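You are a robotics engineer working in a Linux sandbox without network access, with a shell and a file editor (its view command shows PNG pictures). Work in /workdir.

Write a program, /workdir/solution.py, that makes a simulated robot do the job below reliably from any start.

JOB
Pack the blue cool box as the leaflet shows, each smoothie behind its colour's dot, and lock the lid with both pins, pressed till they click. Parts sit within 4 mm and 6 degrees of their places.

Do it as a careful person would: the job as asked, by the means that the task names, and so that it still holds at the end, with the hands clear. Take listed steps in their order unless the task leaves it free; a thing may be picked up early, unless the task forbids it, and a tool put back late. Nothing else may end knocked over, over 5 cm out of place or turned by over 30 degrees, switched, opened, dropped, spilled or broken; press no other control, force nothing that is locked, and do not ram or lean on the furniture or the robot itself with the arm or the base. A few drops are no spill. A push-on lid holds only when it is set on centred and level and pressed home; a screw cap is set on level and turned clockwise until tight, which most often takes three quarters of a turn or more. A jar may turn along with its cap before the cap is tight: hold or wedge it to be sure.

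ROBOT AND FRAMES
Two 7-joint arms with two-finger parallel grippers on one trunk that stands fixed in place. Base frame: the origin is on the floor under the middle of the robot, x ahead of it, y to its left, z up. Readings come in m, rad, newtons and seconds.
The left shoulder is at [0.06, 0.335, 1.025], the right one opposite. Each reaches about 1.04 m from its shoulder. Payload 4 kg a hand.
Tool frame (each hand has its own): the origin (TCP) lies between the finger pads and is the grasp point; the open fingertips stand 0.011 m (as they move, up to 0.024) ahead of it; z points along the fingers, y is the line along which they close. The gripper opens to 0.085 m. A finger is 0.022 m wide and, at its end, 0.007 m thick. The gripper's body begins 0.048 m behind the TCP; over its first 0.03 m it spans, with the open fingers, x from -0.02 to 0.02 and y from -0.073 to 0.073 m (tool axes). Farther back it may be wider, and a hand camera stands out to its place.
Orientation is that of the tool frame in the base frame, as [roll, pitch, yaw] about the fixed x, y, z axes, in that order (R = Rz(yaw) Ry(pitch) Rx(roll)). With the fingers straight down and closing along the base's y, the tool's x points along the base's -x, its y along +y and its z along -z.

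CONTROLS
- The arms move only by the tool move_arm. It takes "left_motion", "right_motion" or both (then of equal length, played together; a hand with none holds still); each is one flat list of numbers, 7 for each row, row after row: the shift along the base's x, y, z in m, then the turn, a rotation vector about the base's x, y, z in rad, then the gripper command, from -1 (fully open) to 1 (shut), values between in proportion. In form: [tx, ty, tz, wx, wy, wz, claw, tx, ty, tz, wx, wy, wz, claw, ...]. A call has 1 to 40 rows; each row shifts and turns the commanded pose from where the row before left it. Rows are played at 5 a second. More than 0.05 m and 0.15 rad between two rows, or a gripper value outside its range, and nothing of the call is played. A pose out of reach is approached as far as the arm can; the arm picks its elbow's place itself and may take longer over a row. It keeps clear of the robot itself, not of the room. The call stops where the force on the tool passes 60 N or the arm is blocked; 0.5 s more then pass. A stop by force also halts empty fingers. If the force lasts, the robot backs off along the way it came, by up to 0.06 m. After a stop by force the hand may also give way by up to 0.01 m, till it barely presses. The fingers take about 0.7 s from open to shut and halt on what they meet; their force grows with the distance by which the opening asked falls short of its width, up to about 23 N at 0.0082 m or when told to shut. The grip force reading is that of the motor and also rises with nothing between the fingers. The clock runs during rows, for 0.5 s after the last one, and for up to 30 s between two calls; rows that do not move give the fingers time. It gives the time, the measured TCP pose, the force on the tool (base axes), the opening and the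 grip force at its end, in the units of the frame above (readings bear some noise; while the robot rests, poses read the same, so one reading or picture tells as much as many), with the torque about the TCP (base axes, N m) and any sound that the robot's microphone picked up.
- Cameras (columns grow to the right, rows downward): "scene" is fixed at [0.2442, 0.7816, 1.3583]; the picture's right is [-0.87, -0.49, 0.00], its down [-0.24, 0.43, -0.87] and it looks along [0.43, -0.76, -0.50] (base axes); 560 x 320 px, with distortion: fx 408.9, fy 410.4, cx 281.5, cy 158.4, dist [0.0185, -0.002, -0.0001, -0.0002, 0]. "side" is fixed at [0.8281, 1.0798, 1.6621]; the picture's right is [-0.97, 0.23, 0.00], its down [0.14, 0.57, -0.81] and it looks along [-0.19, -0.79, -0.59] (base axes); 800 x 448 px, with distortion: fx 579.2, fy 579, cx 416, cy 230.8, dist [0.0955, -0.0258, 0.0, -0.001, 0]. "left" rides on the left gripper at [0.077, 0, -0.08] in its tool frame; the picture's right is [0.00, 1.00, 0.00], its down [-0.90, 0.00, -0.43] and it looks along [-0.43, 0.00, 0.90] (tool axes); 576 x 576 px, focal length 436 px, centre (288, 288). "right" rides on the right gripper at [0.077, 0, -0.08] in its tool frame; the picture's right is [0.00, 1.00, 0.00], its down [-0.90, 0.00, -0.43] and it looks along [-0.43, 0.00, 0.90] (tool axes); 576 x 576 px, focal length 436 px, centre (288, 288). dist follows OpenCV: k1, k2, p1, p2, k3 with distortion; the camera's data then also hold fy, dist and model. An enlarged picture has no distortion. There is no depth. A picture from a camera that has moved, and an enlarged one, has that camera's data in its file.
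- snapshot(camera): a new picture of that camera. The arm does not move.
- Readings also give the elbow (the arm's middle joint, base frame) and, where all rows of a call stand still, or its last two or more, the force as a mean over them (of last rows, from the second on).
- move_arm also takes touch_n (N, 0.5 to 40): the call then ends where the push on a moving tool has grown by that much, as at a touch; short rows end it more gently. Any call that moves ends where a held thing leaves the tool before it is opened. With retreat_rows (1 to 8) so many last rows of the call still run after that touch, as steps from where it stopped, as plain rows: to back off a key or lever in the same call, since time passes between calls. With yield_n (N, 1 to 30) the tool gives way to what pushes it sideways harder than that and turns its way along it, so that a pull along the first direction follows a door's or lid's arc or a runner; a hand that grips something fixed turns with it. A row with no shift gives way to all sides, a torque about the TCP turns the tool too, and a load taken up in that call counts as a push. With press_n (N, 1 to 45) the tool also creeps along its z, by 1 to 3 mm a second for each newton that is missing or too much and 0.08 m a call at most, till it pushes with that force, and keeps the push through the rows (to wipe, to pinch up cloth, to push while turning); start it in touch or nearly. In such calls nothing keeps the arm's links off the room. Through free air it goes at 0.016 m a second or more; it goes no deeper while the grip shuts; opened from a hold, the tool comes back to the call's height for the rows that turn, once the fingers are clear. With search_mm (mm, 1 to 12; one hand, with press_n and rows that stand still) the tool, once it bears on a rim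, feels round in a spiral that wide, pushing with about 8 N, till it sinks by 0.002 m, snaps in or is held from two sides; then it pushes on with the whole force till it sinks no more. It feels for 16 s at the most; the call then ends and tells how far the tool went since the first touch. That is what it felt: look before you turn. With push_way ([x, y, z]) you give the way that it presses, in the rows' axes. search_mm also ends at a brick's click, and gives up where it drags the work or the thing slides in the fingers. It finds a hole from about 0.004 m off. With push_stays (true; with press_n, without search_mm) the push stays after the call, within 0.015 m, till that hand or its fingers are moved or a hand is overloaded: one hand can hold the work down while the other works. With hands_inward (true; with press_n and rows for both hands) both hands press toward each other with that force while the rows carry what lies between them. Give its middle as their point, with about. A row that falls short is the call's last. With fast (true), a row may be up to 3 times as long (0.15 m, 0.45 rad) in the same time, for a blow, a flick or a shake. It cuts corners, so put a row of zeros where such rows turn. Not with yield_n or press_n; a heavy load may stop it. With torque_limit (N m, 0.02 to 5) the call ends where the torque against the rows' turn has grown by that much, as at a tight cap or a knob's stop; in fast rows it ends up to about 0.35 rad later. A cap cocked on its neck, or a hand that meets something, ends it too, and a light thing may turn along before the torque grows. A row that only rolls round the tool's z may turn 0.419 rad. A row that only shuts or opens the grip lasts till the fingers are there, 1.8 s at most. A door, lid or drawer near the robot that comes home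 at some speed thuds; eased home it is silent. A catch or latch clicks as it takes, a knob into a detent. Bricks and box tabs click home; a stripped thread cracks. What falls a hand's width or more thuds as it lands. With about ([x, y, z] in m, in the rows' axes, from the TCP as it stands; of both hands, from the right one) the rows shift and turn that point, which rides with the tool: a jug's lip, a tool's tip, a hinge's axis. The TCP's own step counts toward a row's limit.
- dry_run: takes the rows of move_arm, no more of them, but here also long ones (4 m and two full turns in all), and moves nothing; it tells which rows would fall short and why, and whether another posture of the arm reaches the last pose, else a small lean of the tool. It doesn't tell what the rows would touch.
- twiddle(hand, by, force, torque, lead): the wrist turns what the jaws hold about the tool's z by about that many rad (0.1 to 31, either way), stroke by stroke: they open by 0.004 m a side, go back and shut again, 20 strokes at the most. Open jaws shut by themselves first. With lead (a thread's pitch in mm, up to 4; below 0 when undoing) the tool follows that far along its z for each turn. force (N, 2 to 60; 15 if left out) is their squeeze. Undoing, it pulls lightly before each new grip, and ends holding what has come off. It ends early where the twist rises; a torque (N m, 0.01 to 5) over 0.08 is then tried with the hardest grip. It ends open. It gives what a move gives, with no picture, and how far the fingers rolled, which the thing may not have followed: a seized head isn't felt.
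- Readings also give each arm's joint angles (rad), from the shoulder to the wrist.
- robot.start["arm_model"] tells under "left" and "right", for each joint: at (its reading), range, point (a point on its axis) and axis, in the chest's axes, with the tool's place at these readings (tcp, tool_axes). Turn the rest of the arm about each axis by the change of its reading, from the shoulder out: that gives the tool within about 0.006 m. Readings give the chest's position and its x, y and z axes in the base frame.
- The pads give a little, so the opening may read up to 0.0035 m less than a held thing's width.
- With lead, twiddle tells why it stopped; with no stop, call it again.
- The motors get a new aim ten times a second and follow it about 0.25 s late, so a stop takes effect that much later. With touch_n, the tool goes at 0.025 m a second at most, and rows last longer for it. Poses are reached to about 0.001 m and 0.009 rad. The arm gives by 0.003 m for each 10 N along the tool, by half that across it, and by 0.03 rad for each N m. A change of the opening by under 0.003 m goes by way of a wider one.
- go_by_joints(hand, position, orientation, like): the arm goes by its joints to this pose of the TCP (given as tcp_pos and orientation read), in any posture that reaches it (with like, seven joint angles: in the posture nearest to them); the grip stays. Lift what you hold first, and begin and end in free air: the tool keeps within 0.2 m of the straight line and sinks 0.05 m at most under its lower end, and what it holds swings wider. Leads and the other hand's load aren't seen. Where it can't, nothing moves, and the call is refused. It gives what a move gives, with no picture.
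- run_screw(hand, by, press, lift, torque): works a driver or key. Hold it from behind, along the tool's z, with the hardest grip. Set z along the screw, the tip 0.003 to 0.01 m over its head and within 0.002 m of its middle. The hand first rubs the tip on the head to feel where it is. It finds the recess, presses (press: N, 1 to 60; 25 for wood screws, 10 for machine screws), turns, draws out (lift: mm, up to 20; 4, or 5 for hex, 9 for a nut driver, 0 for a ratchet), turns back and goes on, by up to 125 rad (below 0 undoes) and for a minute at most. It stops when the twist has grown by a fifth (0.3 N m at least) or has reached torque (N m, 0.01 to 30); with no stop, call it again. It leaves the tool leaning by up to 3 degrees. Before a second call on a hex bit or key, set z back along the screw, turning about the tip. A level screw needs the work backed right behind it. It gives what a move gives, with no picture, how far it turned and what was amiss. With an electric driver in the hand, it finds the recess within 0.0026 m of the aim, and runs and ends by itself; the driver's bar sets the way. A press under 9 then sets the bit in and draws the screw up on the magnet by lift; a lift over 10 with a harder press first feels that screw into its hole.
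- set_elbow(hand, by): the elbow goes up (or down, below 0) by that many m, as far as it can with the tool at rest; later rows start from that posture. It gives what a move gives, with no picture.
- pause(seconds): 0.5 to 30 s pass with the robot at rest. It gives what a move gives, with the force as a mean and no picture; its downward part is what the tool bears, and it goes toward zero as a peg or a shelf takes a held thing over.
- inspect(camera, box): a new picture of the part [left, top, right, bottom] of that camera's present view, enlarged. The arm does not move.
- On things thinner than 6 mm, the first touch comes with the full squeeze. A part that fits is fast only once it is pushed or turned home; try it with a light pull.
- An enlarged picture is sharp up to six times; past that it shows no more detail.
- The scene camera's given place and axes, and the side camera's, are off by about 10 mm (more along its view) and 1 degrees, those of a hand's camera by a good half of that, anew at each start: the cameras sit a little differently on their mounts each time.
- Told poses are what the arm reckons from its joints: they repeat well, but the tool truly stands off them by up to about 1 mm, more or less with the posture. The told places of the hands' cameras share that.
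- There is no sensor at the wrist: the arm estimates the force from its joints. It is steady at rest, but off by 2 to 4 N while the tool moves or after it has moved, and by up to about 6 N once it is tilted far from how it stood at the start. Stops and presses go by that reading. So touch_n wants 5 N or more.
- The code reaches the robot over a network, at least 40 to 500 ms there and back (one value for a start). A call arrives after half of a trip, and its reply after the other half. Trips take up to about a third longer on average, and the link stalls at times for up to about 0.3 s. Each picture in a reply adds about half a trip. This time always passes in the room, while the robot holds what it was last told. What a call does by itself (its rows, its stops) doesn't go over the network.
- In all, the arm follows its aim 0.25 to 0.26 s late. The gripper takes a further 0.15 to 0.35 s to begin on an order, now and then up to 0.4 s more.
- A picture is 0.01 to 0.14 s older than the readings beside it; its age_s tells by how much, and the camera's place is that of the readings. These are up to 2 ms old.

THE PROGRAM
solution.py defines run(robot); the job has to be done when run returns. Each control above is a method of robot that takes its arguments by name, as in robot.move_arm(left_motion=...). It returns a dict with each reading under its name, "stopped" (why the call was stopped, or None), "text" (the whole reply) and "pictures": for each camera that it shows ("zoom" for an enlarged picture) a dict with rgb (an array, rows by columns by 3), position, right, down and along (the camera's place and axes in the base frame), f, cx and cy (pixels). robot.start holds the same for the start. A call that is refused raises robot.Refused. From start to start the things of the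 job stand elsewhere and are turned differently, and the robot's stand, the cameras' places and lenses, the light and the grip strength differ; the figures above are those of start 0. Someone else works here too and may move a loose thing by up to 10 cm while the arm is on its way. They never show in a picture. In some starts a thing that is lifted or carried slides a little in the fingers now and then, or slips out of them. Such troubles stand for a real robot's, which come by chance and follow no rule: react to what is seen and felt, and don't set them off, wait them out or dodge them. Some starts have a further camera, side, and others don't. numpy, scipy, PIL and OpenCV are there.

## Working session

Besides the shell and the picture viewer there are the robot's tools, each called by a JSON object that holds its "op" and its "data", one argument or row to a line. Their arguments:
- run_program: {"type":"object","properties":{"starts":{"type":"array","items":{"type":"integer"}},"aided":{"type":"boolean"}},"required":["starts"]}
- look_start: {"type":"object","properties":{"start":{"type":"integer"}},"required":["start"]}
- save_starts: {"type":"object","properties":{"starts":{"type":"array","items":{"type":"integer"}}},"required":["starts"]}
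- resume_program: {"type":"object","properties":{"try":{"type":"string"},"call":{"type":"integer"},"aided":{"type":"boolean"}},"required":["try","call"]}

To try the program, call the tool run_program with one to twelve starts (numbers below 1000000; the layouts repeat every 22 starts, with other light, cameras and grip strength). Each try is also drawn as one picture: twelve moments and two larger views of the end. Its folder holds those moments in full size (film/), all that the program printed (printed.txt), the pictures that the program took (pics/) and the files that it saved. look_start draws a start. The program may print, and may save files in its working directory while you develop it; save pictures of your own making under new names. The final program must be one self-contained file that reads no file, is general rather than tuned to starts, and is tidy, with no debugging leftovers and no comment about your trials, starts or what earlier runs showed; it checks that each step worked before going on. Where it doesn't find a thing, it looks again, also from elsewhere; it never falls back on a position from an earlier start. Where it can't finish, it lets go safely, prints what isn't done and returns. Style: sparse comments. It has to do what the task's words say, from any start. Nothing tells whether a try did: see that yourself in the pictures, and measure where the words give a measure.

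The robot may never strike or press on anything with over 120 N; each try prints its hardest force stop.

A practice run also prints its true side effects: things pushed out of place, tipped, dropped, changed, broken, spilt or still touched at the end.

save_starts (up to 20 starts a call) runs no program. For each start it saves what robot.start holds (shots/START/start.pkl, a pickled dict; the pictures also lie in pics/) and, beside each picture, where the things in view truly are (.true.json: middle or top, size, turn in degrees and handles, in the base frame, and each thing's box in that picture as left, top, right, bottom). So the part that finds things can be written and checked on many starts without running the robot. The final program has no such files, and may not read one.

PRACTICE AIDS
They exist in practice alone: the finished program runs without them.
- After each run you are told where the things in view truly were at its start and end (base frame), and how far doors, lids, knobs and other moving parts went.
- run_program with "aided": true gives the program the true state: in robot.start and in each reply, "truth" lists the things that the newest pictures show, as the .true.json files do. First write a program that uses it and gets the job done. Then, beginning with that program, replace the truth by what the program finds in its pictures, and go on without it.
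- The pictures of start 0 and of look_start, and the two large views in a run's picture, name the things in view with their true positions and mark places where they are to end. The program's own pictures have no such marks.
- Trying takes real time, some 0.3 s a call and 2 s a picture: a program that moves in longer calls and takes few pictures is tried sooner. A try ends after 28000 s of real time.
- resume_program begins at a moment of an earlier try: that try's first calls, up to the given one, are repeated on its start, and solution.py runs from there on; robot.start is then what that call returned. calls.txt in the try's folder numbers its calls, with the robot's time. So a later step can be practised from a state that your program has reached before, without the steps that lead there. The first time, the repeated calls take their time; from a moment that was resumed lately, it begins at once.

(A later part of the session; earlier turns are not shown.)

```bash
cd /workdir && ls . src dev runs && cat src/a_core.py
```

```text
.:
dev
pics
runs
shots
solution.py
src
start0

dev:
a.png
b.png
base.py
collect1.py
collect2.py
env.py
fit1.py
m.png
mont.py
summ.py
u.py
v2.py
v3.py
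vis.py
wrap.py
x0.npy

runs:
003_start0
004_start0
005_start0
005_start18
006_start0
007_start1
007_start10
007_start11
007_start15
007_start16
007_start2
007_start21
007_start3
007_start4
007_start5
007_start7
007_start8

src:
a_core.py
"""Packs the cool box: dividers, ice packs, smoothies, lid and pins, in the leaflet's order."""
import cv2
import numpy as np
from scipy.ndimage import gaussian_filter1d
from scipy.spatial.transform import Rotation

MM = 0.001
DEG = np.pi / 180
UP = np.array([0.0, 0.0, 1.0])

FULL_GAP = 0.085
HAND_LENGTH = 0.31
WRIST_REACH = 0.722
USUAL_TABLE = 0.74

# The box's frame: origin under its middle, x from the dotted side to the back, y along it.
RIM = 0.1215
FLOOR = 0.012
LUG = 0.074
CELL = 0.053
POCKET = 0.0938


class Trouble(Exception):
    pass


def shift(*p):
    T = np.eye(4)
    T[:3, 3] = np.hstack(p)
    return T


def turn(x=0.0, y=0.0, z=0.0):
    T = np.eye(4)
    T[:3, :3] = cv2.Rodrigues(np.array([x, y, z], float))[0]
    return T


def nudge(v):
    return shift(v[:3]) @ turn(*v[3:])


def inv(T):
    out = np.eye(4)
    out[:3, :3] = T[:3, :3].T
    out[:3, 3] = -T[:3, 3] @ T[:3, :3]
    return out


def at(T, points=(0, 0, 0)):
    return np.asarray(points, float) @ T[:3, :3].T + T[:3, 3]


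def heading(T):
    return np.arctan2(-T[0, 1], T[1, 1])


def wrap(angle, period=2 * np.pi):
    return (angle + period / 2) % period - period / 2


def rotvec(T):
    return Rotation.from_matrix(T[:3, :3]).as_rotvec()


def norm(v):
    return np.linalg.norm(v, axis=-1)


def tool(yaw, lean=0.0):
    """Fingers down with the camera on the side that yaw points to; the tips lean that way."""
    return turn(z=yaw) @ turn(x=np.pi) @ turn(y=lean)


def ramp(x, low, high):
    return np.clip((x - low) / (high - low), 0, 1)


COLOURS = {
    'blue': lambda r, g, b: ramp(b - np.maximum(r, g), 0.04, 0.16),
}


class View:
    def __init__(self, picture, arm):
        self.arm = arm
        self.rgb = picture['rgb'].astype(np.float32)
        self.f = picture['f']
        self.centre = np.array([picture['cx'], picture['cy']]) - 0.5
        self.told = shift(picture['position'])
        axes = np.column_stack([picture[k] for k in ('right', 'down', 'along')])
        self.told[:3, :3] = Rotation.from_matrix(axes).as_matrix()
        self.masks = {}

    @property
    def pose(self):
        return self.told @ self.arm.mount

    def mask(self, colour):
        if colour not in self.masks:
            logs = np.log((cv2.GaussianBlur(self.rgb, (0, 0), 0.8) + 4) / (self.arm.white + 4))
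            self.masks[colour] = COLOURS[colour](*np.moveaxis(logs, 2, 0)).astype(np.float32)
        return self.masks[colour]

    def pixels(self, points):
        return points[..., :2] / np.maximum(points[..., 2:], 0.005) * self.f + self.centre

    def project(self, points):
        return self.pixels(at(inv(self.pose), points))

    def on_level(self, uv, z):
        uv = (np.asarray(uv, float) - self.centre) / self.f
        rays = np.concatenate([uv, np.ones_like(uv[..., :1])], -1) @ self.pose[:3, :3].T
        return at(self.pose) + rays * (z - self.pose[2, 3]) / rays[..., 2:]

    def shows(self, uv, margin=3):
        return np.all((uv > margin) & (uv < np.array(self.rgb.shape[1::-1]) - 1 - margin), -1)


def sample(image, uv):
    uv = uv.astype(np.float32)
    return cv2.remap(image, uv[..., 0], uv[..., 1], cv2.INTER_LINEAR, borderMode=cv2.BORDER_REPLICATE)


def strokes(pairs, spacing):
    """Points along line pieces, and the way each runs. The colour lies to the left of a piece."""
    points, ways = [np.zeros((0, 3))], [np.zeros((0, 3))]
    for a, b in pairs:
        n = max(1, int(norm(b - a) / spacing))
        points.append(a + np.outer((np.arange(n) + 0.5) / n, b - a))
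        ways.append(np.tile((b - a) / norm(b - a), (n, 1)))
    return np.vstack(points), np.vstack(ways)


def loop(corners):
    return list(zip(corners, np.roll(corners, -1, 0)))


def rectangle(x, y, z):
    return np.array([[x, -y, z], [x, y, z], [-x, y, z], [-x, -y, z]])


def rim_edges(eye):
    lug = rectangle(0.0112, 0.016, RIM) + [0.0738, 0, 0]
    outer = loop(rectangle(0.0626, 0.1154, RIM))
    for corners in (lug, lug * [-1, -1, 1]):
        outer += [side for k, side in enumerate(loop(corners)) if k != 2]
    outer = [(a, b) for a, b in outer if np.cross(b - a, UP) @ (eye - a) < 0]
    return [('blue', *strokes(outer + loop(rectangle(0.0551, 0.1081, RIM)[::-1]), 0.005))]


def match_edges(view, seen, colour, points, ways, reach):
    """Looks across each model edge for the place where the colour ends."""
    local = at(seen, points)
    uv = view.pixels(local)
    shown = view.shows(uv) & (local[:, 2] > 0.02)
    points, uv, depth = points[shown], uv[shown], local[shown, 2]
    if not len(points):
        return points, uv, uv, 0
    along = view.pixels(at(seen, points + 1e-4 * ways[shown])) - uv
    out = along[:, ::-1] * [-1, 1] / (norm(along)[:, None] + 1e-12)
    window = np.maximum(2.0, reach * view.f / depth)[:, None]
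    half = int(2 * window.max()) + 8
    steps = np.arange(-half, half + 1) / 2
    line = uv[:, None] + steps[None, :, None] * out[:, None]
    slope = 2 * norm(gaussian_filter1d(sample(view.rgb, line), 1.5, axis=1, order=1))
    member = sample(view.mask(colour), line)
    ends = np.roll(member, 4, 1) - np.roll(member, -4, 1)
    peak = (slope >= np.roll(slope, 1, 1)) & (slope > np.roll(slope, -1, 1)) & (slope > 3)
    usable = peak & (ends > 0.4) & (abs(steps) <= window) & view.shows(line)
    score = usable * ends * np.sqrt(slope) * np.exp(-0.5 * (steps / window) ** 2)
    rows = np.flatnonzero(score.max(1) > 0)
    k = score[rows].argmax(1)
    a, b, c = (slope[rows, k + d] for d in (-1, 0, 1))
    found = uv[rows] + out[rows] * (steps[k] + 0.25 * (a - c) / (a - 2 * b + c))[:, None]
    return points[rows], found, out[rows], len(points)


def fit(terms, spread, reaches):
    """Fits small pose changes so that model edges lie on picture edges.

    A term is (view, edges, seen); seen maps the changes to the model's pose in the camera's frame.
    Gives the changes and, for each term, the share of its edge points that agree.
    """
    spread = np.array(spread, float)
    free = np.flatnonzero(spread)
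    x = np.zeros(len(free))

    def changes(x):
        full = np.zeros(spread.size)
        full[free] = x
        return [nudge(v) for v in full.reshape(spread.shape) * spread]

    def errors(x):
        moved = changes(x)
        return np.concatenate([((view.pixels(at(seen(*moved), points)) - found) * out).sum(1)
                               for _, view, seen, points, found, out, _ in matches])

    for reach in reaches:
        matches, scale = [], []
        for k, (view, edges, seen) in enumerate(terms):
            T = seen(*changes(x))
            for colour, points, ways in edges(at(inv(T))):
                matches.append((k, view, seen, *match_edges(view, T, colour, points, ways, reach)))
                scale.append(np.maximum(0.6, 0.25 * reach * view.f / at(T, matches[-1][3])[:, 2]))
        scale = np.concatenate(scale)
        error = errors(x)
        J = np.column_stack([(errors(x + 0.01 * e) - error) / 0.01 for e in np.eye(len(x))])
        for _ in range(5):
            weighted = J.T / (scale ** 2 + error ** 2) / 4
            x = x - np.linalg.solve(weighted @ J + np.eye(len(x)), weighted @ error + x)
            error = errors(x)
    owner = np.concatenate([np.full(len(m[3]), m[0]) for m in matches])
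    shown = np.bincount([m[0] for m in matches], [m[6] for m in matches], len(terms))
    return changes(x), np.bincount(owner[abs(error) < 2 * scale], minlength=len(terms)) / np.maximum(shown, 12)


def spot_box(view, table):
    """A rough pose of the box: where a blue ring with a pale inside lies at the rim's height."""
    cell, half = 0.002, 170
    middle = view.on_level(view.centre, table + RIM)
    grid = np.stack(np.mgrid[-half:half, -half:half, 0:1], -1)[:, :, 0] * cell
    uv = view.project(grid + middle)
    blue = sample(view.mask('blue'), uv) * view.shows(uv)
    patch = grid[half - 70:half + 71, half - 70:half + 71]
    best = (0.0, None)
    for yaw in np.arange(-60, 61, 2) * DEG:
        x, y, _ = np.moveaxis(abs(at(turn(z=-yaw), patch)), 2, 0)
        out = np.maximum(x - 0.055, y - 0.108)
        ring, inside = (out > 0) & (out < 0.008), (out < 0) & (out > -0.012)
        template = (ring / ring.sum() - inside / inside.sum()).astype(np.float32)
        _, score, _, (j, i) = cv2.minMaxLoc(cv2.matchTemplate(blue, template, cv2.TM_CCORR))
        if score > best[0]:
            best = (score, shift(grid[i + 70, j + 70] + middle - RIM * UP) @ turn(z=yaw))
    return best[1] if best[0] > 0.35 else None


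class Arm:
    def __init__(self, robot, name):
        self.robot, self.name = robot, name
        self.side = 1 if name == 'left' else -1
        self.shoulder = np.array([0.06, 0.33 * self.side, 1.025])
        self.reply = robot.start
        self.claw = -1.0
        self.mount = np.eye(4)
        self.white = np.array([200.0, 180.0, 160.0], np.float32)

    def read(self, key):
        return np.array(self.reply[f'{self.name}_{key}'], float)

    @property
    def pose(self):
        T = shift(self.read('tcp_pos'))
        T[:3, :3] = Rotation.from_euler('xyz', self.read('orientation')).as_matrix()
        return T

    @property
    def gap(self):
        return float(self.read('finger_gap'))

    def reaches(self, T):
        return norm(at(T, [0, 0, -HAND_LENGTH]) - self.shoulder) < WRIST_REACH

    def bearing(self, T):
        x, y, _ = at(T, [0, 0, -HAND_LENGTH]) - self.shoulder
        return np.arctan2(y, x)

    def play(self, rows, **options):
        flat = [float(v) for row in rows for v in (*row, self.claw)]
        self.reply = self.robot.move_arm(**{f'{self.name}_motion': flat}, **options)
        return not self.reply['stopped'] and 'out of reach' not in self.reply['text']

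    def rows(self, goals, step):
        """Rows through the goals; the hand turns the way that keeps the last joint off its ends."""
        rows, here = [], self.pose
        middle = self.bearing(here) - self.side * self.read('joint angles')[6]
        yaw = middle + wrap(heading(here) - np.pi - middle)
        for goal in goals:
            spin = self.bearing(goal) + wrap(heading(goal) - np.pi - self.bearing(goal)) - yaw
            tip = rotvec(turn(z=-spin) @ goal @ inv(here))
            way = at(goal) - at(here)
            n = int(max(norm(way) / step, (abs(spin) + norm(tip)) / 0.14)) + 1
            turns = [turn(z=spin * k / n) @ turn(*(tip * k / n)) for k in range(n + 1)]
            rows += [np.r_[way / n, rotvec(b @ inv(a))] for a, b in zip(turns, turns[1:])]
            here, yaw = goal, yaw + spin
        return rows

    def move(self, *goals, step=0.04, gap=None, **options):
        if gap is not None:
            self.claw = 1 - 2 * gap / FULL_GAP
        rows = self.rows(goals, step)
        return all(self.play(rows[k:k + 40], **options) for k in range(0, len(rows), 40))

    def grip(self, gap):
        self.claw = 1 - 2 * min(gap, FULL_GAP) / FULL_GAP
        self.play([np.zeros(6)] * 2)

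    def look(self, points=None):
        """A picture, enlarged to the given points if there are any."""
        if points is None:
            return View(self.robot.snapshot(camera=self.name)['pictures'][self.name], self)
        first = View(self.robot.start['pictures'][self.name], self)
        camera = self.pose @ inv(Arm(self.robot, self.name).pose) @ first.pose
        uv = first.pixels(at(inv(camera), points))
        size = first.rgb.shape[0]
        half = int(np.clip(np.ptp(uv, axis=0).max() / 2, size / 12, size / 2))
        u, v = np.clip((uv.min(0) + uv.max(0)) / 2, half, size - half).astype(int).tolist()
        reply = self.robot.inspect(camera=self.name, box=[u - half, v - half, u + half, v + half])
        return View(reply['pictures']['zoom'], self)


def aimed(point, distance, facing):
    """The tool pose, turned like facing, whose camera has the point in the middle of its picture."""
    ahead = np.array([0.077, 0, -0.08]) + distance * np.array([-0.432, 0, 0.902])
    return shift(point - at(facing, ahead)) @ facing
```

```bash
cd /workdir && cat dev/collect2.py dev/wrap.py dev/u.py dev/env.py
```

```text
def calibrate(arm, groups, table):
    terms=[]; boxes=[]
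    for k,views in enumerate(groups):
        B=spot_box(views[0],table); boxes.append(B)
        for v in views:
            terms.append((v,rim_edges,lambda m,h,*d,v=v,B=B,k=k: inv(v.told@m)@h@B@d[k]))
    ch,share=fit(terms,[[.005]*3+[.012]*3,[0,0,.02,0,0,0]]+[[.02,.02,0,0,0,.1]]*len(groups),[.02,.015,.01,.006,.003,.0015,.001])
    arm.mount=ch[0]; B=ch[1]@boxes[-1]@ch[-1]
    print('CAL',arm.name,np.round(at(ch[0])*1000,2),np.round(rotvec(ch[0])*1000,1),np.round(at(B)*1000,1),round(heading(B)/DEG,2),np.round(share,2))
    NOTES.append(('cal',arm.name,ch[0],B))
    return B
def run(robot):
    L,R=Arm(robot,'left'),Arm(robot,'right')
    def look(a,tag,pts=None):
        robot.tag=tag; return a.look(pts)
    R.move(shift(np.array([.42,-.33,1.08])-at(R.pose))@R.pose)
    R.move(aimed([.67,-.32,.78],.36,tool(0,25*DEG))); look(R,'surveyR')
    L.move(aimed([.79,0,.86],.34,tool(-20*DEG,40*DEG))); v=look(L,'far0')
    B=spot_box(v,.74); c=at(B,[0,0,RIM]); far=[v]
    for roll in (-70,70):
        L.move(aimed(c,.30,tool(-20*DEG,35*DEG)@turn(z=roll*DEG))); far.append(look(L,'far'))
    B=calibrate(L,[far],.74)
    G=shift(-.078,0,.113)@tool(0,25*DEG)@shift(0,0,-.012)
    L.move(shift(0,0,.06)@B@G,gap=.06); look(L,'lug')
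    L.move(B@G,step=.015); L.grip(0)
    B=shift(.583,-.02,B[2,3])
    L.move(B@G,step=.015); L.grip(.06)
    c=at(B,[0,0,RIM]); near=[]
    L.move(shift(0,0,.08)@L.pose,aimed(c,.25,tool(0,25*DEG)),gap=.085); near.append(look(L,'near'))
    L.move(aimed(c,.24,tool(90*DEG,0))); near.append(look(L,'near'))
    L.move(aimed(c,.24,tool(-90*DEG,10*DEG))); near.append(look(L,'near'))
    calibrate(L,[near],.74)
    B=calibrate(L,[far,near],.74)

    L.move(aimed([.66,.28,.78],.38,tool(0,25*DEG))); look(L,'surveyL'); trL=robot.truth
    obs={L:aimed(c+[0,0,.02],.48,tool(125*DEG,-30*DEG)),R:aimed(c+[0,0,.02],.48,tool(-125*DEG,-30*DEG))}
    L.move(obs[L])
    corners=at(B,np.vstack([rectangle(.09,.13,0.04),rectangle(.06,.11,.23)]))
    near.append(look(L,'obsL',corners)); BL=calibrate(L,[far,near],.74)
    near=[]
    R.move(aimed(c,.25,tool(10*DEG,45*DEG)),gap=.085); near.append(look(R,'near'))
    R.move(aimed(c,.24,tool(90*DEG,10*DEG))); near.append(look(R,'near'))
    R.move(aimed(c,.24,tool(-90*DEG,0))); near.append(look(R,'near'))
    R.move(obs[R]); near.append(look(R,'obsR',corners))
    BR=calibrate(R,[near],.74)
    def frame(t):
        a=t['yaw']+(0 if t['name']=='ice pack' else 90)
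        if 'bottle' in t['name'] or 'pin' in t['name']: a=0
        return shift(t['centre'][:2],t['foot_top_z'][0])@turn(z=a*DEG)
    def get(tr,name): return sorted([t for t in tr if t['name']==name],key=lambda t:t['centre'][0]+abs(t['centre'][1]))
    def job(a,o,t,G,gap,P,B,stages,lift=.06,dx=0):
        print('=====',t['name'],t['centre'])
        T=frame(t)@shift(dx,0,0)
        top=lambda X,z=.74+RIM+.012: shift(0,0,z-X[2,3]+(.012 if 'pin' in t['name'] else 0))@X
        a.move(shift(0,0,max(0,.96-a.pose[2,3]))@a.pose,shift(0,0,max(.07,.95-(T@G)[2,3]))@T@G,shift(0,0,lift)@T@G,gap=.085); look(a,'hover '+t['name'])
        c=[u for u in robot.truth if u['name']==t['name']]
        if c:
            t2=min(c,key=lambda u:norm(np.array(u['centre'])-t['centre']))
            if norm(np.array(t2['centre'])-t['centre'])>.003: print('MOVED',t,t2); T=frame(t2)@shift(dx,0,0)
        a.grip(gap); a.move(shift(0,0,lift)@T@G,T@G,step=.012); a.grip(0)
        def lost():
            if a.gap>.001 and 'left the tool' not in a.reply['text']: return False
            print('LOST',t['name']); look(a,'lost'); a.move(shift(0,0,.99-a.pose[2,3])@a.pose); a.grip(.085); look(a,'lost'); print([u for u in robot.truth if u['name']==t['name']]); look(o,'lost'); return True
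        a.move(shift(0,0,.01)@T@G,shift(0,0,.02)@T@G,top(T)@G,top(B@P)@G,step=.03)
        if lost(): return
        a.move(top(B@P,.74+RIM+.005)@G)
        NOTES.append(('held',t['name'],len(robot.log),a.pose@inv(G)))
        vh=look(a,'held'); look(o,'watch',corners)
        H=a.pose@inv(G); mid=at(H,[0,0,t['size'][2]/2])
        for u in robot.truth:
            if u['name']==t['name'] and norm(u['centre']-mid)<.04: print('INHAND',np.round((u['centre']-mid)*1000,1),u['tilt'],u['yaw'])
            if u['name']=='blue cool box' and norm(u['centre'][:2]-at(B)[:2])>.003:
                print('BOXMOVED',u); BL[:]=frame(u); BR[:]=frame(u); a.move(top(B@P,.74+RIM+.005)@G)
        if 'lid' not in t['name'] and 'pin' not in t['name']:
            ch,sh=fit([(vh,rim_edges,lambda d:inv(vh.pose)@B@d)],[[.005,.005,.001,0,0,.03]],[.006,.003,.001])
            print('BOXFIT',np.round(at(ch[0])*1000,1),round(heading(ch[0])/DEG,2),sh)
            if sh[0]>.5: B[:]=B@ch[0]
        for z in stages:
            if not a.move(shift(0,0,z+.003)@B@P@G,step=.005,touch_n=6): break
            a.move(shift(0,0,z+.0015)@B@P@G)
        else: a.move(shift(0,0,-.003)@B@P@G,step=.005,touch_n=6)
        if lost(): return
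        print('DEPTH',np.round(at(inv(B@P)@a.pose@inv(G))*1000,1))
        a.grip(a.gap+.008)
        a.move(shift(0,0,.95-a.pose[2,3])@a.pose,step=.02); a.grip(.085); look(a,'after')
        if 'bottle' not in t['name']: look(o,'after',corners)
    Gd=shift(0,0,.079)@tool(90*DEG)
    s=get(trL,'short divider')
    job(L,R,s[0],Gd,.016,shift(0,-CELL/2,FLOOR)@turn(z=-90*DEG),BL,[.075],dx=.002)
    job(L,R,s[1],Gd,.016,shift(0,CELL/2,FLOOR)@turn(z=-90*DEG),BL,[.075],dx=.002)
    job(L,R,get(trL,'long divider')[0],Gd,.016,shift(0,0,FLOOR),BL,[.075],dx=.002)
    Gi=shift(-.002,0,.0925)@tool(0,6*DEG)@shift(0,0,-.024)
    s=get(trL,'ice pack')
    job(L,R,s[0],Gi,.03,shift(0,-POCKET,FLOOR)@turn(z=-90*DEG),BL,[.085])
    Gi=shift(.002,0,.0915)@tool(0)@shift(0,0,-.024)
    job(L,R,s[1],Gi,.03,shift(0,POCKET,FLOOR)@turn(z=-90*DEG),BL,[.085])
    L.move(obs[L])
    R.move(aimed([.65,-.32,.78],.36,tool(0,25*DEG))); look(R,'surveyR'); trR=robot.truth
    Gb=shift(0,0,.095)@tool(0,12*DEG)@shift(0,0,-.011)
    for col,y in (('green',1),('yellow',0),('purple',-1)):
        for t,x in zip(get(trR,col+' smoothie bottle'),(-1,1)):
            job(R,L,t,Gb,.045,shift(x*CELL/2,y*CELL,FLOOR),BR,[.075])
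    R.move(obs[R]); L.move(aimed([.70,.28,.78],.38,tool(0,27*DEG))); look(L,'surveyL'); trL=robot.truth
    t=get(trL,'cool box lid')[0]; T=frame(t)
    G=shift(0,0,.032)@tool(-90*DEG)@turn(x=0)@shift(0,0,-.024)
    Gt=shift(0,0,.04)@turn(y=-12*DEG)@shift(0,0,-.04)@G
    L.move(shift(-.03,0,.12)@T@Gt,gap=.03); L.move(shift(0,0,.04)@T@Gt); look(L,'lidhover'); L.move(T@Gt,step=.015); L.grip(.02)
    L.move(shift(-.065,0,0)@T@Gt,step=.012); L.grip(.04); L.move(shift(-.065,0,.08)@T@G); look(L,'lid2')
    job(L,R,get(robot.truth,'cool box lid')[0],G,.035,shift(0,0,RIM-.004),BL,[.004])
    L.move(obs[L])
    Gp=shift(0,0,.03)@tool(0,12*DEG)@shift(0,0,-.02)
    for t,x in zip(get(trR,'locking pin'),(-1,1)):
        P=shift(x*LUG,0,.110)
        job(R,L,t,Gp,.035,P,BR,[.021])
        R.grip(0); R.move(BR@P@shift(0,0,.056)@tool(0,3*DEG)@shift(0,0,-.024))
        for f in (18,): R.move(BR@P@shift(0,0,.02)@tool(0,3*DEG)@shift(0,0,-.024),step=.002,touch_n=f); R.move(shift(0,0,.01)@R.pose)
        R.move(shift(0,0,.05)@R.pose); look(L,'pinned',at(BR@P,[[.03,.03,.05],[-.03,-.03,0]]))

import pickle as _pk, traceback as _tb, time as _tm
class _Log:
    def __init__(s, robot):
        s._r=robot; s.start=robot.start; s.Refused=robot.Refused; s.log=[]; s.n=0; s.last=robot.start; s.tag=''; s.truth=robot.start.get('truth')
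    def __getattr__(s,name):
        f=getattr(s._r,name)
        def call(**kw):
            r=f(**kw); s.n+=1
            if r.get('truth'): s.truth=r['truth']
            if name in('snapshot','inspect'):
                pic=list(r['pictures'].values())[0]
                s.log.append(dict(n=s.n,tag=s.tag,cam=kw['camera'],pic={k:v for k,v in pic.items() if k!='rgb'},read={k:v for k,v in s.last.items() if k not in('pictures','arm_model','truth','text')},truth=r.get('truth')))
                print(f'   #{s.n} pic{len(s.log)-1} {kw["camera"]} {s.tag}')
            elif name!='dry_run':
                s.last=r
                h='left' if 'left_motion' in kw or kw.get('hand')=='left' else 'right'
                extra=[l for l in r['text'].split('\n') if not l.startswith(('left_','right_','chest','time')) and 'joints allow' not in l]
                print(f'   #{s.n} {h[0]} t',r['time'],r[h+'_tcp_pos'],r[h+'_orientation'],'F',r[h+'_wrist_force'],'gap',r[h+'_finger_gap'],{k:v for k,v in kw.items() if 'motion' not in k} or '',r['stopped'] or '',extra or '')
            return r
        return call
_run=run
NOTES=[]
def run(robot):
    L=_Log(robot)
    try: _run(L)
    except Exception: print(_tb.format_exc())
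    finally:
        _pk.dump((L.log,NOTES),open('log.pkl','wb')); print(' '*2700+'end')
import pickle,glob,cv2,numpy as np,json,os
def load(run):
    d=glob.glob(f'/workdir/runs/{run}')[0]
    log,notes=pickle.load(open(d+'/log.pkl','rb'))
    fs=sorted([f for f in glob.glob(d+'/pics/*.png') if not os.path.basename(f).startswith('000_')],key=lambda f:int(os.path.basename(f).split('_')[0]))
    fs=fs[-len(log):]
    for l,f in zip(log,fs): l['file']=f
    return log,notes
def pic(l):
    return dict(l['pic'],rgb=cv2.imread(l['file'])[...,::-1].copy())
def mont(ims,cols,out='/workdir/dev/a.png',sc=1):
    ims=[cv2.resize(i,None,fx=sc,fy=sc,interpolation=cv2.INTER_AREA) if sc!=1 else i for i in ims]
    H=max(i.shape[0] for i in ims);W=max(i.shape[1] for i in ims)
    ims=[cv2.copyMakeBorder(i,0,H-i.shape[0],0,W-i.shape[1],0) for i in ims]
    while len(ims)%cols: ims.append(np.zeros_like(ims[0]))
    cv2.imwrite(out,np.vstack([np.hstack(ims[i:i+cols]) for i in range(0,len(ims),cols)]))
if __name__=='__main__':
    import sys
    log,_=load(sys.argv[1]); ims=[]
    for k in sys.argv[4:]:
        for i in (range(*map(int,k.split(':'))) if ':' in k else [int(k)]):
            if i>=len(log): break
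            im=cv2.imread(log[i]['file']); cv2.putText(im,f"{i} {log[i]['cam']} {log[i]['tag']}",(4,20),0,.7,(0,255,255),2); ims.append(im)
    mont(ims,int(sys.argv[2]),sc=float(sys.argv[3]))
import sys,glob,pickle; sys.path.insert(0,'/workdir/dev')
from u import *
for f in sorted(glob.glob('/workdir/src/*.py')): exec(compile(open(f).read(),f,'exec'))
class FakeArm:
    def __init__(s,name): s.name=name; s.mount=np.eye(4); s.white=np.array([200,180,160],np.float32); s.offset=np.eye(4)
def arms(notes):
    A={n:FakeArm(n) for n in('left','right')}
    for n in notes:
        if n[0]=='cal': A[n[1]].mount=n[2]; A[n[1]].box=n[3]
        if n[0]=='white': A[n[1]].white=n[2]
    return A
def rect(v,o,u,w,ur,wr,sc=5,grid=10):
    U,V=np.meshgrid(np.arange(ur[0],ur[1],1/sc),np.arange(wr[1],wr[0],-1/sc))
    P=np.array(o)+(U[...,None]*u+V[...,None]*w)/1000
    uv=v.project(P).astype(np.float32)
    im=cv2.remap((255*(v.rgb[...,::-1]/255.)**.7).astype(np.uint8),uv[...,0],uv[...,1],cv2.INTER_CUBIC)
    for a in range(-200,200,grid):
        c=int(round((a-ur[0])*sc)); r=int(round((wr[1]-a)*sc))
        cv2.putText(im,str(a),(c-8,12),0,.35,(0,255,255)); cv2.putText(im,str(a),(0,r+3),0,.35,(0,255,255))
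        for b in range(-200,200,grid): cv2.circle(im,(c,int(round((wr[1]-b)*sc))),1,(255,0,0),-1)
    return im
def facing(v,o):
    d=np.array(o)-at(v.pose); u=np.cross(d,UP); return u/norm(u)
def overlay(v,items,sc=1):
    im=cv2.resize(v.rgb[...,::-1].astype(np.uint8),None,fx=sc,fy=sc,interpolation=cv2.INTER_CUBIC)
    for T,edges in items:
        seen=inv(v.pose)@T
        for col,P,W in edges(at(inv(seen))):
            for p in v.pixels(at(seen,P)): cv2.circle(im,tuple(np.round(((p+.5)*sc-.5)*16).astype(int).tolist()),14,(0,255,0),-1,cv2.LINE_AA,4)
    return im
```

```bash
cd /workdir && for s in 3 5 7 8 10 15; do echo "### $s"; grep -E "^(=====|INHAND|DEPTH|LOST|MOVED|BOXMOVED)" runs/007_start$s/printed.txt | cut -c1-70 | tr '\n' ' ' | sed 's/=====/\n/g' | sed 's/  */ /g'; echo; done
```

```text
### 3

 short divider [0.604, 0.225, 0.785] INHAND [-1.4 -0.5 -0.3] 0 -180.0 DEPTH [0.2 0.5 1.8] 
 short divider [0.608, 0.361, 0.785] INHAND [-1. 0.1 -0.6] 0 -180.0 DEPTH [ 0.9 0.2 108.5] 
 long divider [0.561, 0.294, 0.785] INHAND [ 0.2 -0.4 -0.2] 0 -90.0 DEPTH [ 0.7 -0. 4.3] 
 ice pack [0.655, 0.224, 0.799] LOST ice pack 
 ice pack [0.659, 0.359, 0.799] INHAND [ 0.6 -0.2 1. ] 1 -91.0 DEPTH [0.4 0.5 3.6] 
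 green smoothie bottle [0.588, -0.224, 0.799] INHAND [0.5 0.4 0.2] 1 -93.0 DEPTH [0.2 0.2 2. ] 
 green smoothie bottle [0.673, -0.228, 0.799] INHAND [-0.4 0.8 0.7] 1 -93.0 DEPTH [0.6 0.3 2.3] 
 yellow smoothie bottle [0.584, -0.309, 0.799] INHAND [0.4 0.9 0.1] 0 -93.0 DEPTH [1. 0.1 1.4] 
 yellow smoothie bottle [0.669, -0.313, 0.799] LOST yellow smoothie bottle 
 purple smoothie bottle [0.58, -0.394, 0.799] INHAND [-0.5 -0.1 -0.4] 0 -95.0 DEPTH [ 0.4 1.8 -1. ] 
 purple smoothie bottle [0.665, -0.397, 0.799] INHAND [-0.3 0.3 1. ] 1 -93.0 DEPTH [ 0.4 -0.3 -0.7] 
 cool box lid [0.726, 0.288, 0.772] INHAND [-0.4 -0.3 0.3] 0 -90.0 DEPTH [-0.4 0.2 1. ] 
 locking pin [0.772, -0.26, 0.766] INHAND [-0.9 0.6 -0.4] 1 -105.0 DEPTH [0.4 1. 2.5] 
 locking pin [0.768, -0.33, 0.766] INHAND [-0. -0.2 -0.3] 2 -93.0 DEPTH [-0. 0.8 2.7] 
### 5

 short divider [0.596, 0.212, 0.785] INHAND [-0.5 -0.1 -7. ] 0 -178.0 DEPTH [-0.2 0.4 7.8] 
 short divider [0.614, 0.347, 0.785] INHAND [-0.3 -0.1 0.4] 0 -179.0 DEPTH [0.2 0.3 1.4] 
 long divider [0.561, 0.285, 0.785] INHAND [0.2 0.4 0.7] 0 -88.0 DEPTH [0.1 0.8 1. ] 
 ice pack [0.647, 0.205, 0.799] INHAND [-0.3 -0.2 -0. ] 0 -89.0 DEPTH [ 0.1 -0.4 0.7] 
 ice pack [0.664, 0.34, 0.799] INHAND [ 0.3 -0.3 -0.8] 0 -89.0 DEPTH [ 0.1 -0.1 1.5] 
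 green smoothie bottle [0.571, -0.273, 0.799] INHAND [0.4 0.4 0.1] 1 -78.0 DEPTH [0.3 0.7 0.8] 
 green smoothie bottle [0.655, -0.258, 0.799] INHAND [-0.1 -0.7 -0.3] 0 -78.0 DEPTH [-0.2 0.5 1.3] 
 yellow smoothie bottle [0.586, -0.357, 0.799] INHAND [ 0.4 0.5 -0.1] 1 -78.0 DEPTH [0.5 0.5 0.8] 
 yellow smoothie bottle [0.67, -0.342, 0.799] INHAND [-0.1 0.1 -0.7] 0 -78.0 DEPTH [ 0. -0.2 0.7] 
 purple smoothie bottle [0.601, -0.44, 0.799] INHAND [ 0.9 -0.2 0.1] 1 -78.0 DEPTH [0.5 0.7 0.8] 
 purple smoothie bottle [0.685, -0.425, 0.799] LOST purple smoothie bottle 
 cool box lid [0.724, 0.256, 0.772] INHAND [-0.3 -0.4 0.2] 0 -89.0 DEPTH [ 0.6 0.2 -0.9] 
 locking pin [0.758, -0.268, 0.766] INHAND [-0. 0.2 -0. ] 2 -78.0 DEPTH [ 0.1 -0.3 3. ] 
 locking pin [0.771, -0.337, 0.766] INHAND [-0.5 0.2 -0.8] 1 -78.0 DEPTH [ 1. -0.9 4.6] 
### 7

 short divider [0.595, 0.225, 0.785] INHAND [ 0.2 0.2 -0.6] 0 -180.0 DEPTH [-0.6 -0.3 1.2] 
 short divider [0.593, 0.361, 0.785] INHAND [0.4 0.2 0.8] 0 -180.0 DEPTH [ 0.7 -0.3 0.9] 
 long divider [0.549, 0.292, 0.785] INHAND [0.2 0.7 1.1] 0 -90.0 DEPTH [ 0.1 -0.3 0.8] 
 ice pack [0.646, 0.226, 0.799] INHAND [-0.3 0.7 -6.4] 0 -93.0 DEPTH [0.5 0.2 7.3] 
 ice pack [0.644, 0.362, 0.799] INHAND [ 0.3 -0.5 -0.2] 0 -90.0 DEPTH [-0.6 -0.3 1.2] 
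 green smoothie bottle [0.601, -0.242, 0.799] INHAND [-0.5 -0.6 -0.1] 0 -86.0 DEPTH [ 0.1 -0.1 -0.3] 
 green smoothie bottle [0.686, -0.238, 0.799] INHAND [-0.4 -0.1 0.2] 0 -87.0 DEPTH [ 0.3 0.2 -0.1] 
 yellow smoothie bottle [0.605, -0.327, 0.799] INHAND [-0.1 0.3 -0.5] 0 -83.0 DEPTH [ 0.6 0.7 -0.5] 
 yellow smoothie bottle [0.69, -0.323, 0.799] INHAND [-0.4 -0.1 -0. ] 1 -87.0 DEPTH [ 0.3 -0.3 -0.6] 
 purple smoothie bottle [0.609, -0.412, 0.799] INHAND [ 0.2 -0.1 0.7] 1 -87.0 DEPTH [ 0.7 -0.1 -0.5] 
 purple smoothie bottle [0.694, -0.408, 0.799] LOST purple smoothie bottle 
 cool box lid [0.714, 0.296, 0.772] LOST cool box lid 
 locking pin [0.787, -0.261, 0.766] LOST locking pin 
 locking pin [0.791, -0.331, 0.766] INHAND [-0.6 -0.1 -0.9] 1 -86.0 DEPTH [ 0. -0.7 3.2] 
### 8

 short divider [0.593, 0.239, 0.785] INHAND [ 0.1 -0.3 0.2] 0 180.0 DEPTH [ 0.5 0.8 109.7] 
 short divider [0.591, 0.375, 0.785] INHAND [ 0.7 -0.7 -0. ] 0 180.0 DEPTH [ 0.6 0.6 109.3] 
 long divider [0.547, 0.306, 0.785] INHAND [-0.5 0.3 -2.8] 0 -90.0 DEPTH [-0. -0.7 10.1] 
 ice pack [0.644, 0.24, 0.799] INHAND [-0.9 -0.8 -1.1] 0 -90.0 DEPTH [-0.3 0.8 4.2] 
 ice pack [0.642, 0.376, 0.799] INHAND [-0.3 -1.2 -0.6] 1 -90.0 DEPTH [0.3 1.4 1.9] 
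 green smoothie bottle [0.571, -0.236, 0.799] INHAND [-0.1 0.6 0.3] 1 -88.0 DEPTH [ 0.7 -0.1 5. ] 
 green smoothie bottle [0.656, -0.232, 0.799] INHAND [-0.2 0.5 0.3] 0 -87.0 DEPTH [ 1. -0.3 5.3] 
 yellow smoothie bottle [0.574, -0.321, 0.799] INHAND [0.2 0.9 1.2] 0 -87.0 DEPTH [-0. 0.9 7.3] 
 yellow smoothie bottle [0.659, -0.317, 0.799] INHAND [0.1 0.7 1.3] 1 -88.0 DEPTH [-0.1 -0.5 6.9] 
 purple smoothie bottle [0.578, -0.406, 0.799] INHAND [-0.3 1. 0.9] 1 -87.0 DEPTH [1.4 0.3 6.3] 
 purple smoothie bottle [0.663, -0.402, 0.799] INHAND [0.1 0.8 1.3] 1 -88.0 DEPTH [ 0.7 -0.7 6. ] 
 cool box lid [0.711, 0.31, 0.772] INHAND [-0.3 0.2 -0. ] 0 -90.0 DEPTH [ 0.6 -0.5 6.7] 
 locking pin [0.757, -0.256, 0.766] INHAND [-0.5 0.8 1.1] 2 -88.0 DEPTH [0. 0.6 1.1] 
 locking pin [0.76, -0.326, 0.766] INHAND [-1. 1.2 -0. ] 0 -88.0 DEPTH [ 1.4 -0.2 2.5] 
### 10

 short divider [0.602, 0.205, 0.785] LOST short divider 
 short divider [0.588, 0.341, 0.785] INHAND [-0.6 -0.5 -6. ] 0 -180.0 DEPTH [0.5 0.1 8.7] 
 long divider [0.55, 0.268, 0.785] LOST long divider 
 ice pack [0.652, 0.21, 0.799] INHAND [-0.1 -0.3 -0.7] 1 -91.0 DEPTH [0.1 0.5 2. ] 
 ice pack [0.639, 0.346, 0.799] INHAND [-0.3 0.3 -0. ] 0 -91.0 DEPTH [0.1 0.9 1.8] 
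 green smoothie bottle [0.608, -0.219, 0.799] INHAND [ 0.3 0.5 -0.9] 0 -96.0 DEPTH [0.5 0.4 0.3] 
 green smoothie bottle [0.693, -0.227, 0.799] INHAND [ 0.2 -0.2 -0. ] 1 -96.0 DEPTH [0.3 0.1 0. ] 
 yellow smoothie bottle [0.6, -0.303, 0.799] INHAND [-0.3 -0.6 -0.1] 0 -96.0 DEPTH [0. 0.5 0.4] 
 yellow smoothie bottle [0.685, -0.312, 0.799] INHAND [-0.8 -0.1 -0.2] 0 -96.0 DEPTH [ 0.7 -0.6 0. ] 
 purple smoothie bottle [0.592, -0.388, 0.799] INHAND [-0.3 -0.2 0.7] 0 -96.0 DEPTH [ 0.4 -0.6 -0.2] 
 purple smoothie bottle [0.676, -0.396, 0.799] INHAND [-0.4 0.1 -0.1] 0 -96.0 DEPTH [ 0.4 0.2 -0.3] 
 cool box lid [0.714, 0.292, 0.772] INHAND [ 0.2 -0.3 -0.3] 0 -91.0 DEPTH [ 0.9 -0. 1. ] 
 locking pin [0.79, -0.265, 0.766] INHAND [-0.8 -0.2 -1. ] 0 -96.0 DEPTH [0.3 0.4 3. ] 
 locking pin [0.783, -0.335, 0.766] INHAND [-1. -0.2 0.1] 1 -95.0 DEPTH [0.9 0. 3.6] 
### 15

 short divider [0.577, 0.178, 0.785] LOST short divider 
 short divider [0.576, 0.314, 0.785] INHAND [ 0.5 0.3 -0.2] 0 180.0 DEPTH [ 0.4 -0.2 2.1] 
 long divider [0.531, 0.246, 0.785] INHAND [-0.3 1.2 0.8] 0 -90.0 DEPTH [0.5 0.9 0.9] 
 ice pack [0.628, 0.179, 0.799] INHAND [-0.3 0.8 0.4] 0 -90.0 LOST ice pack 
 ice pack [0.627, 0.315, 0.799] INHAND [ 0.9 -0.2 -0. ] 0 -90.0 DEPTH [0.1 0.3 2.1] 
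 green smoothie bottle [0.583, -0.233, 0.799] INHAND [-0.1 -0.3 -1.6] 1 -96.0 DEPTH [0.3 0. 0.6] 
 green smoothie bottle [0.668, -0.237, 0.799] INHAND [-0.4 -0.3 -0.3] 1 -93.0 DEPTH [0.2 0.6 1.1] 
 yellow smoothie bottle [0.579, -0.318, 0.799] INHAND [-0.1 0. 0.7] 0 -93.0 DEPTH [ 0.2 0.3 -0.3] 
 yellow smoothie bottle [0.664, -0.322, 0.799] INHAND [-0.9 0.3 -0. ] 1 -93.0 DEPTH [-0.6 0. 0.3] 
 purple smoothie bottle [0.575, -0.403, 0.799] INHAND [-0.8 0.6 -0.1] 0 -97.0 DEPTH [ 0.4 -0.5 0.1] 
 purple smoothie bottle [0.659, -0.407, 0.799] INHAND [-0.9 0.5 0.2] 0 -93.0 DEPTH [0.5 0.4 0.9] 
 cool box lid [0.695, 0.248, 0.772] INHAND [-0.2 -0.1 -0. ] 0 -90.0 DEPTH [-0.2 -0.2 0.3] 
 locking pin [0.766, -0.27, 0.766] INHAND [-0.5 0.8 -0. ] 1 -107.0 DEPTH [-0. 0. 3.8] 
 locking pin [0.763, -0.34, 0.766] INHAND [-1. -0.2 -1.1] 2 -93.0 DEPTH [0.7 0.3 4.3] 
```

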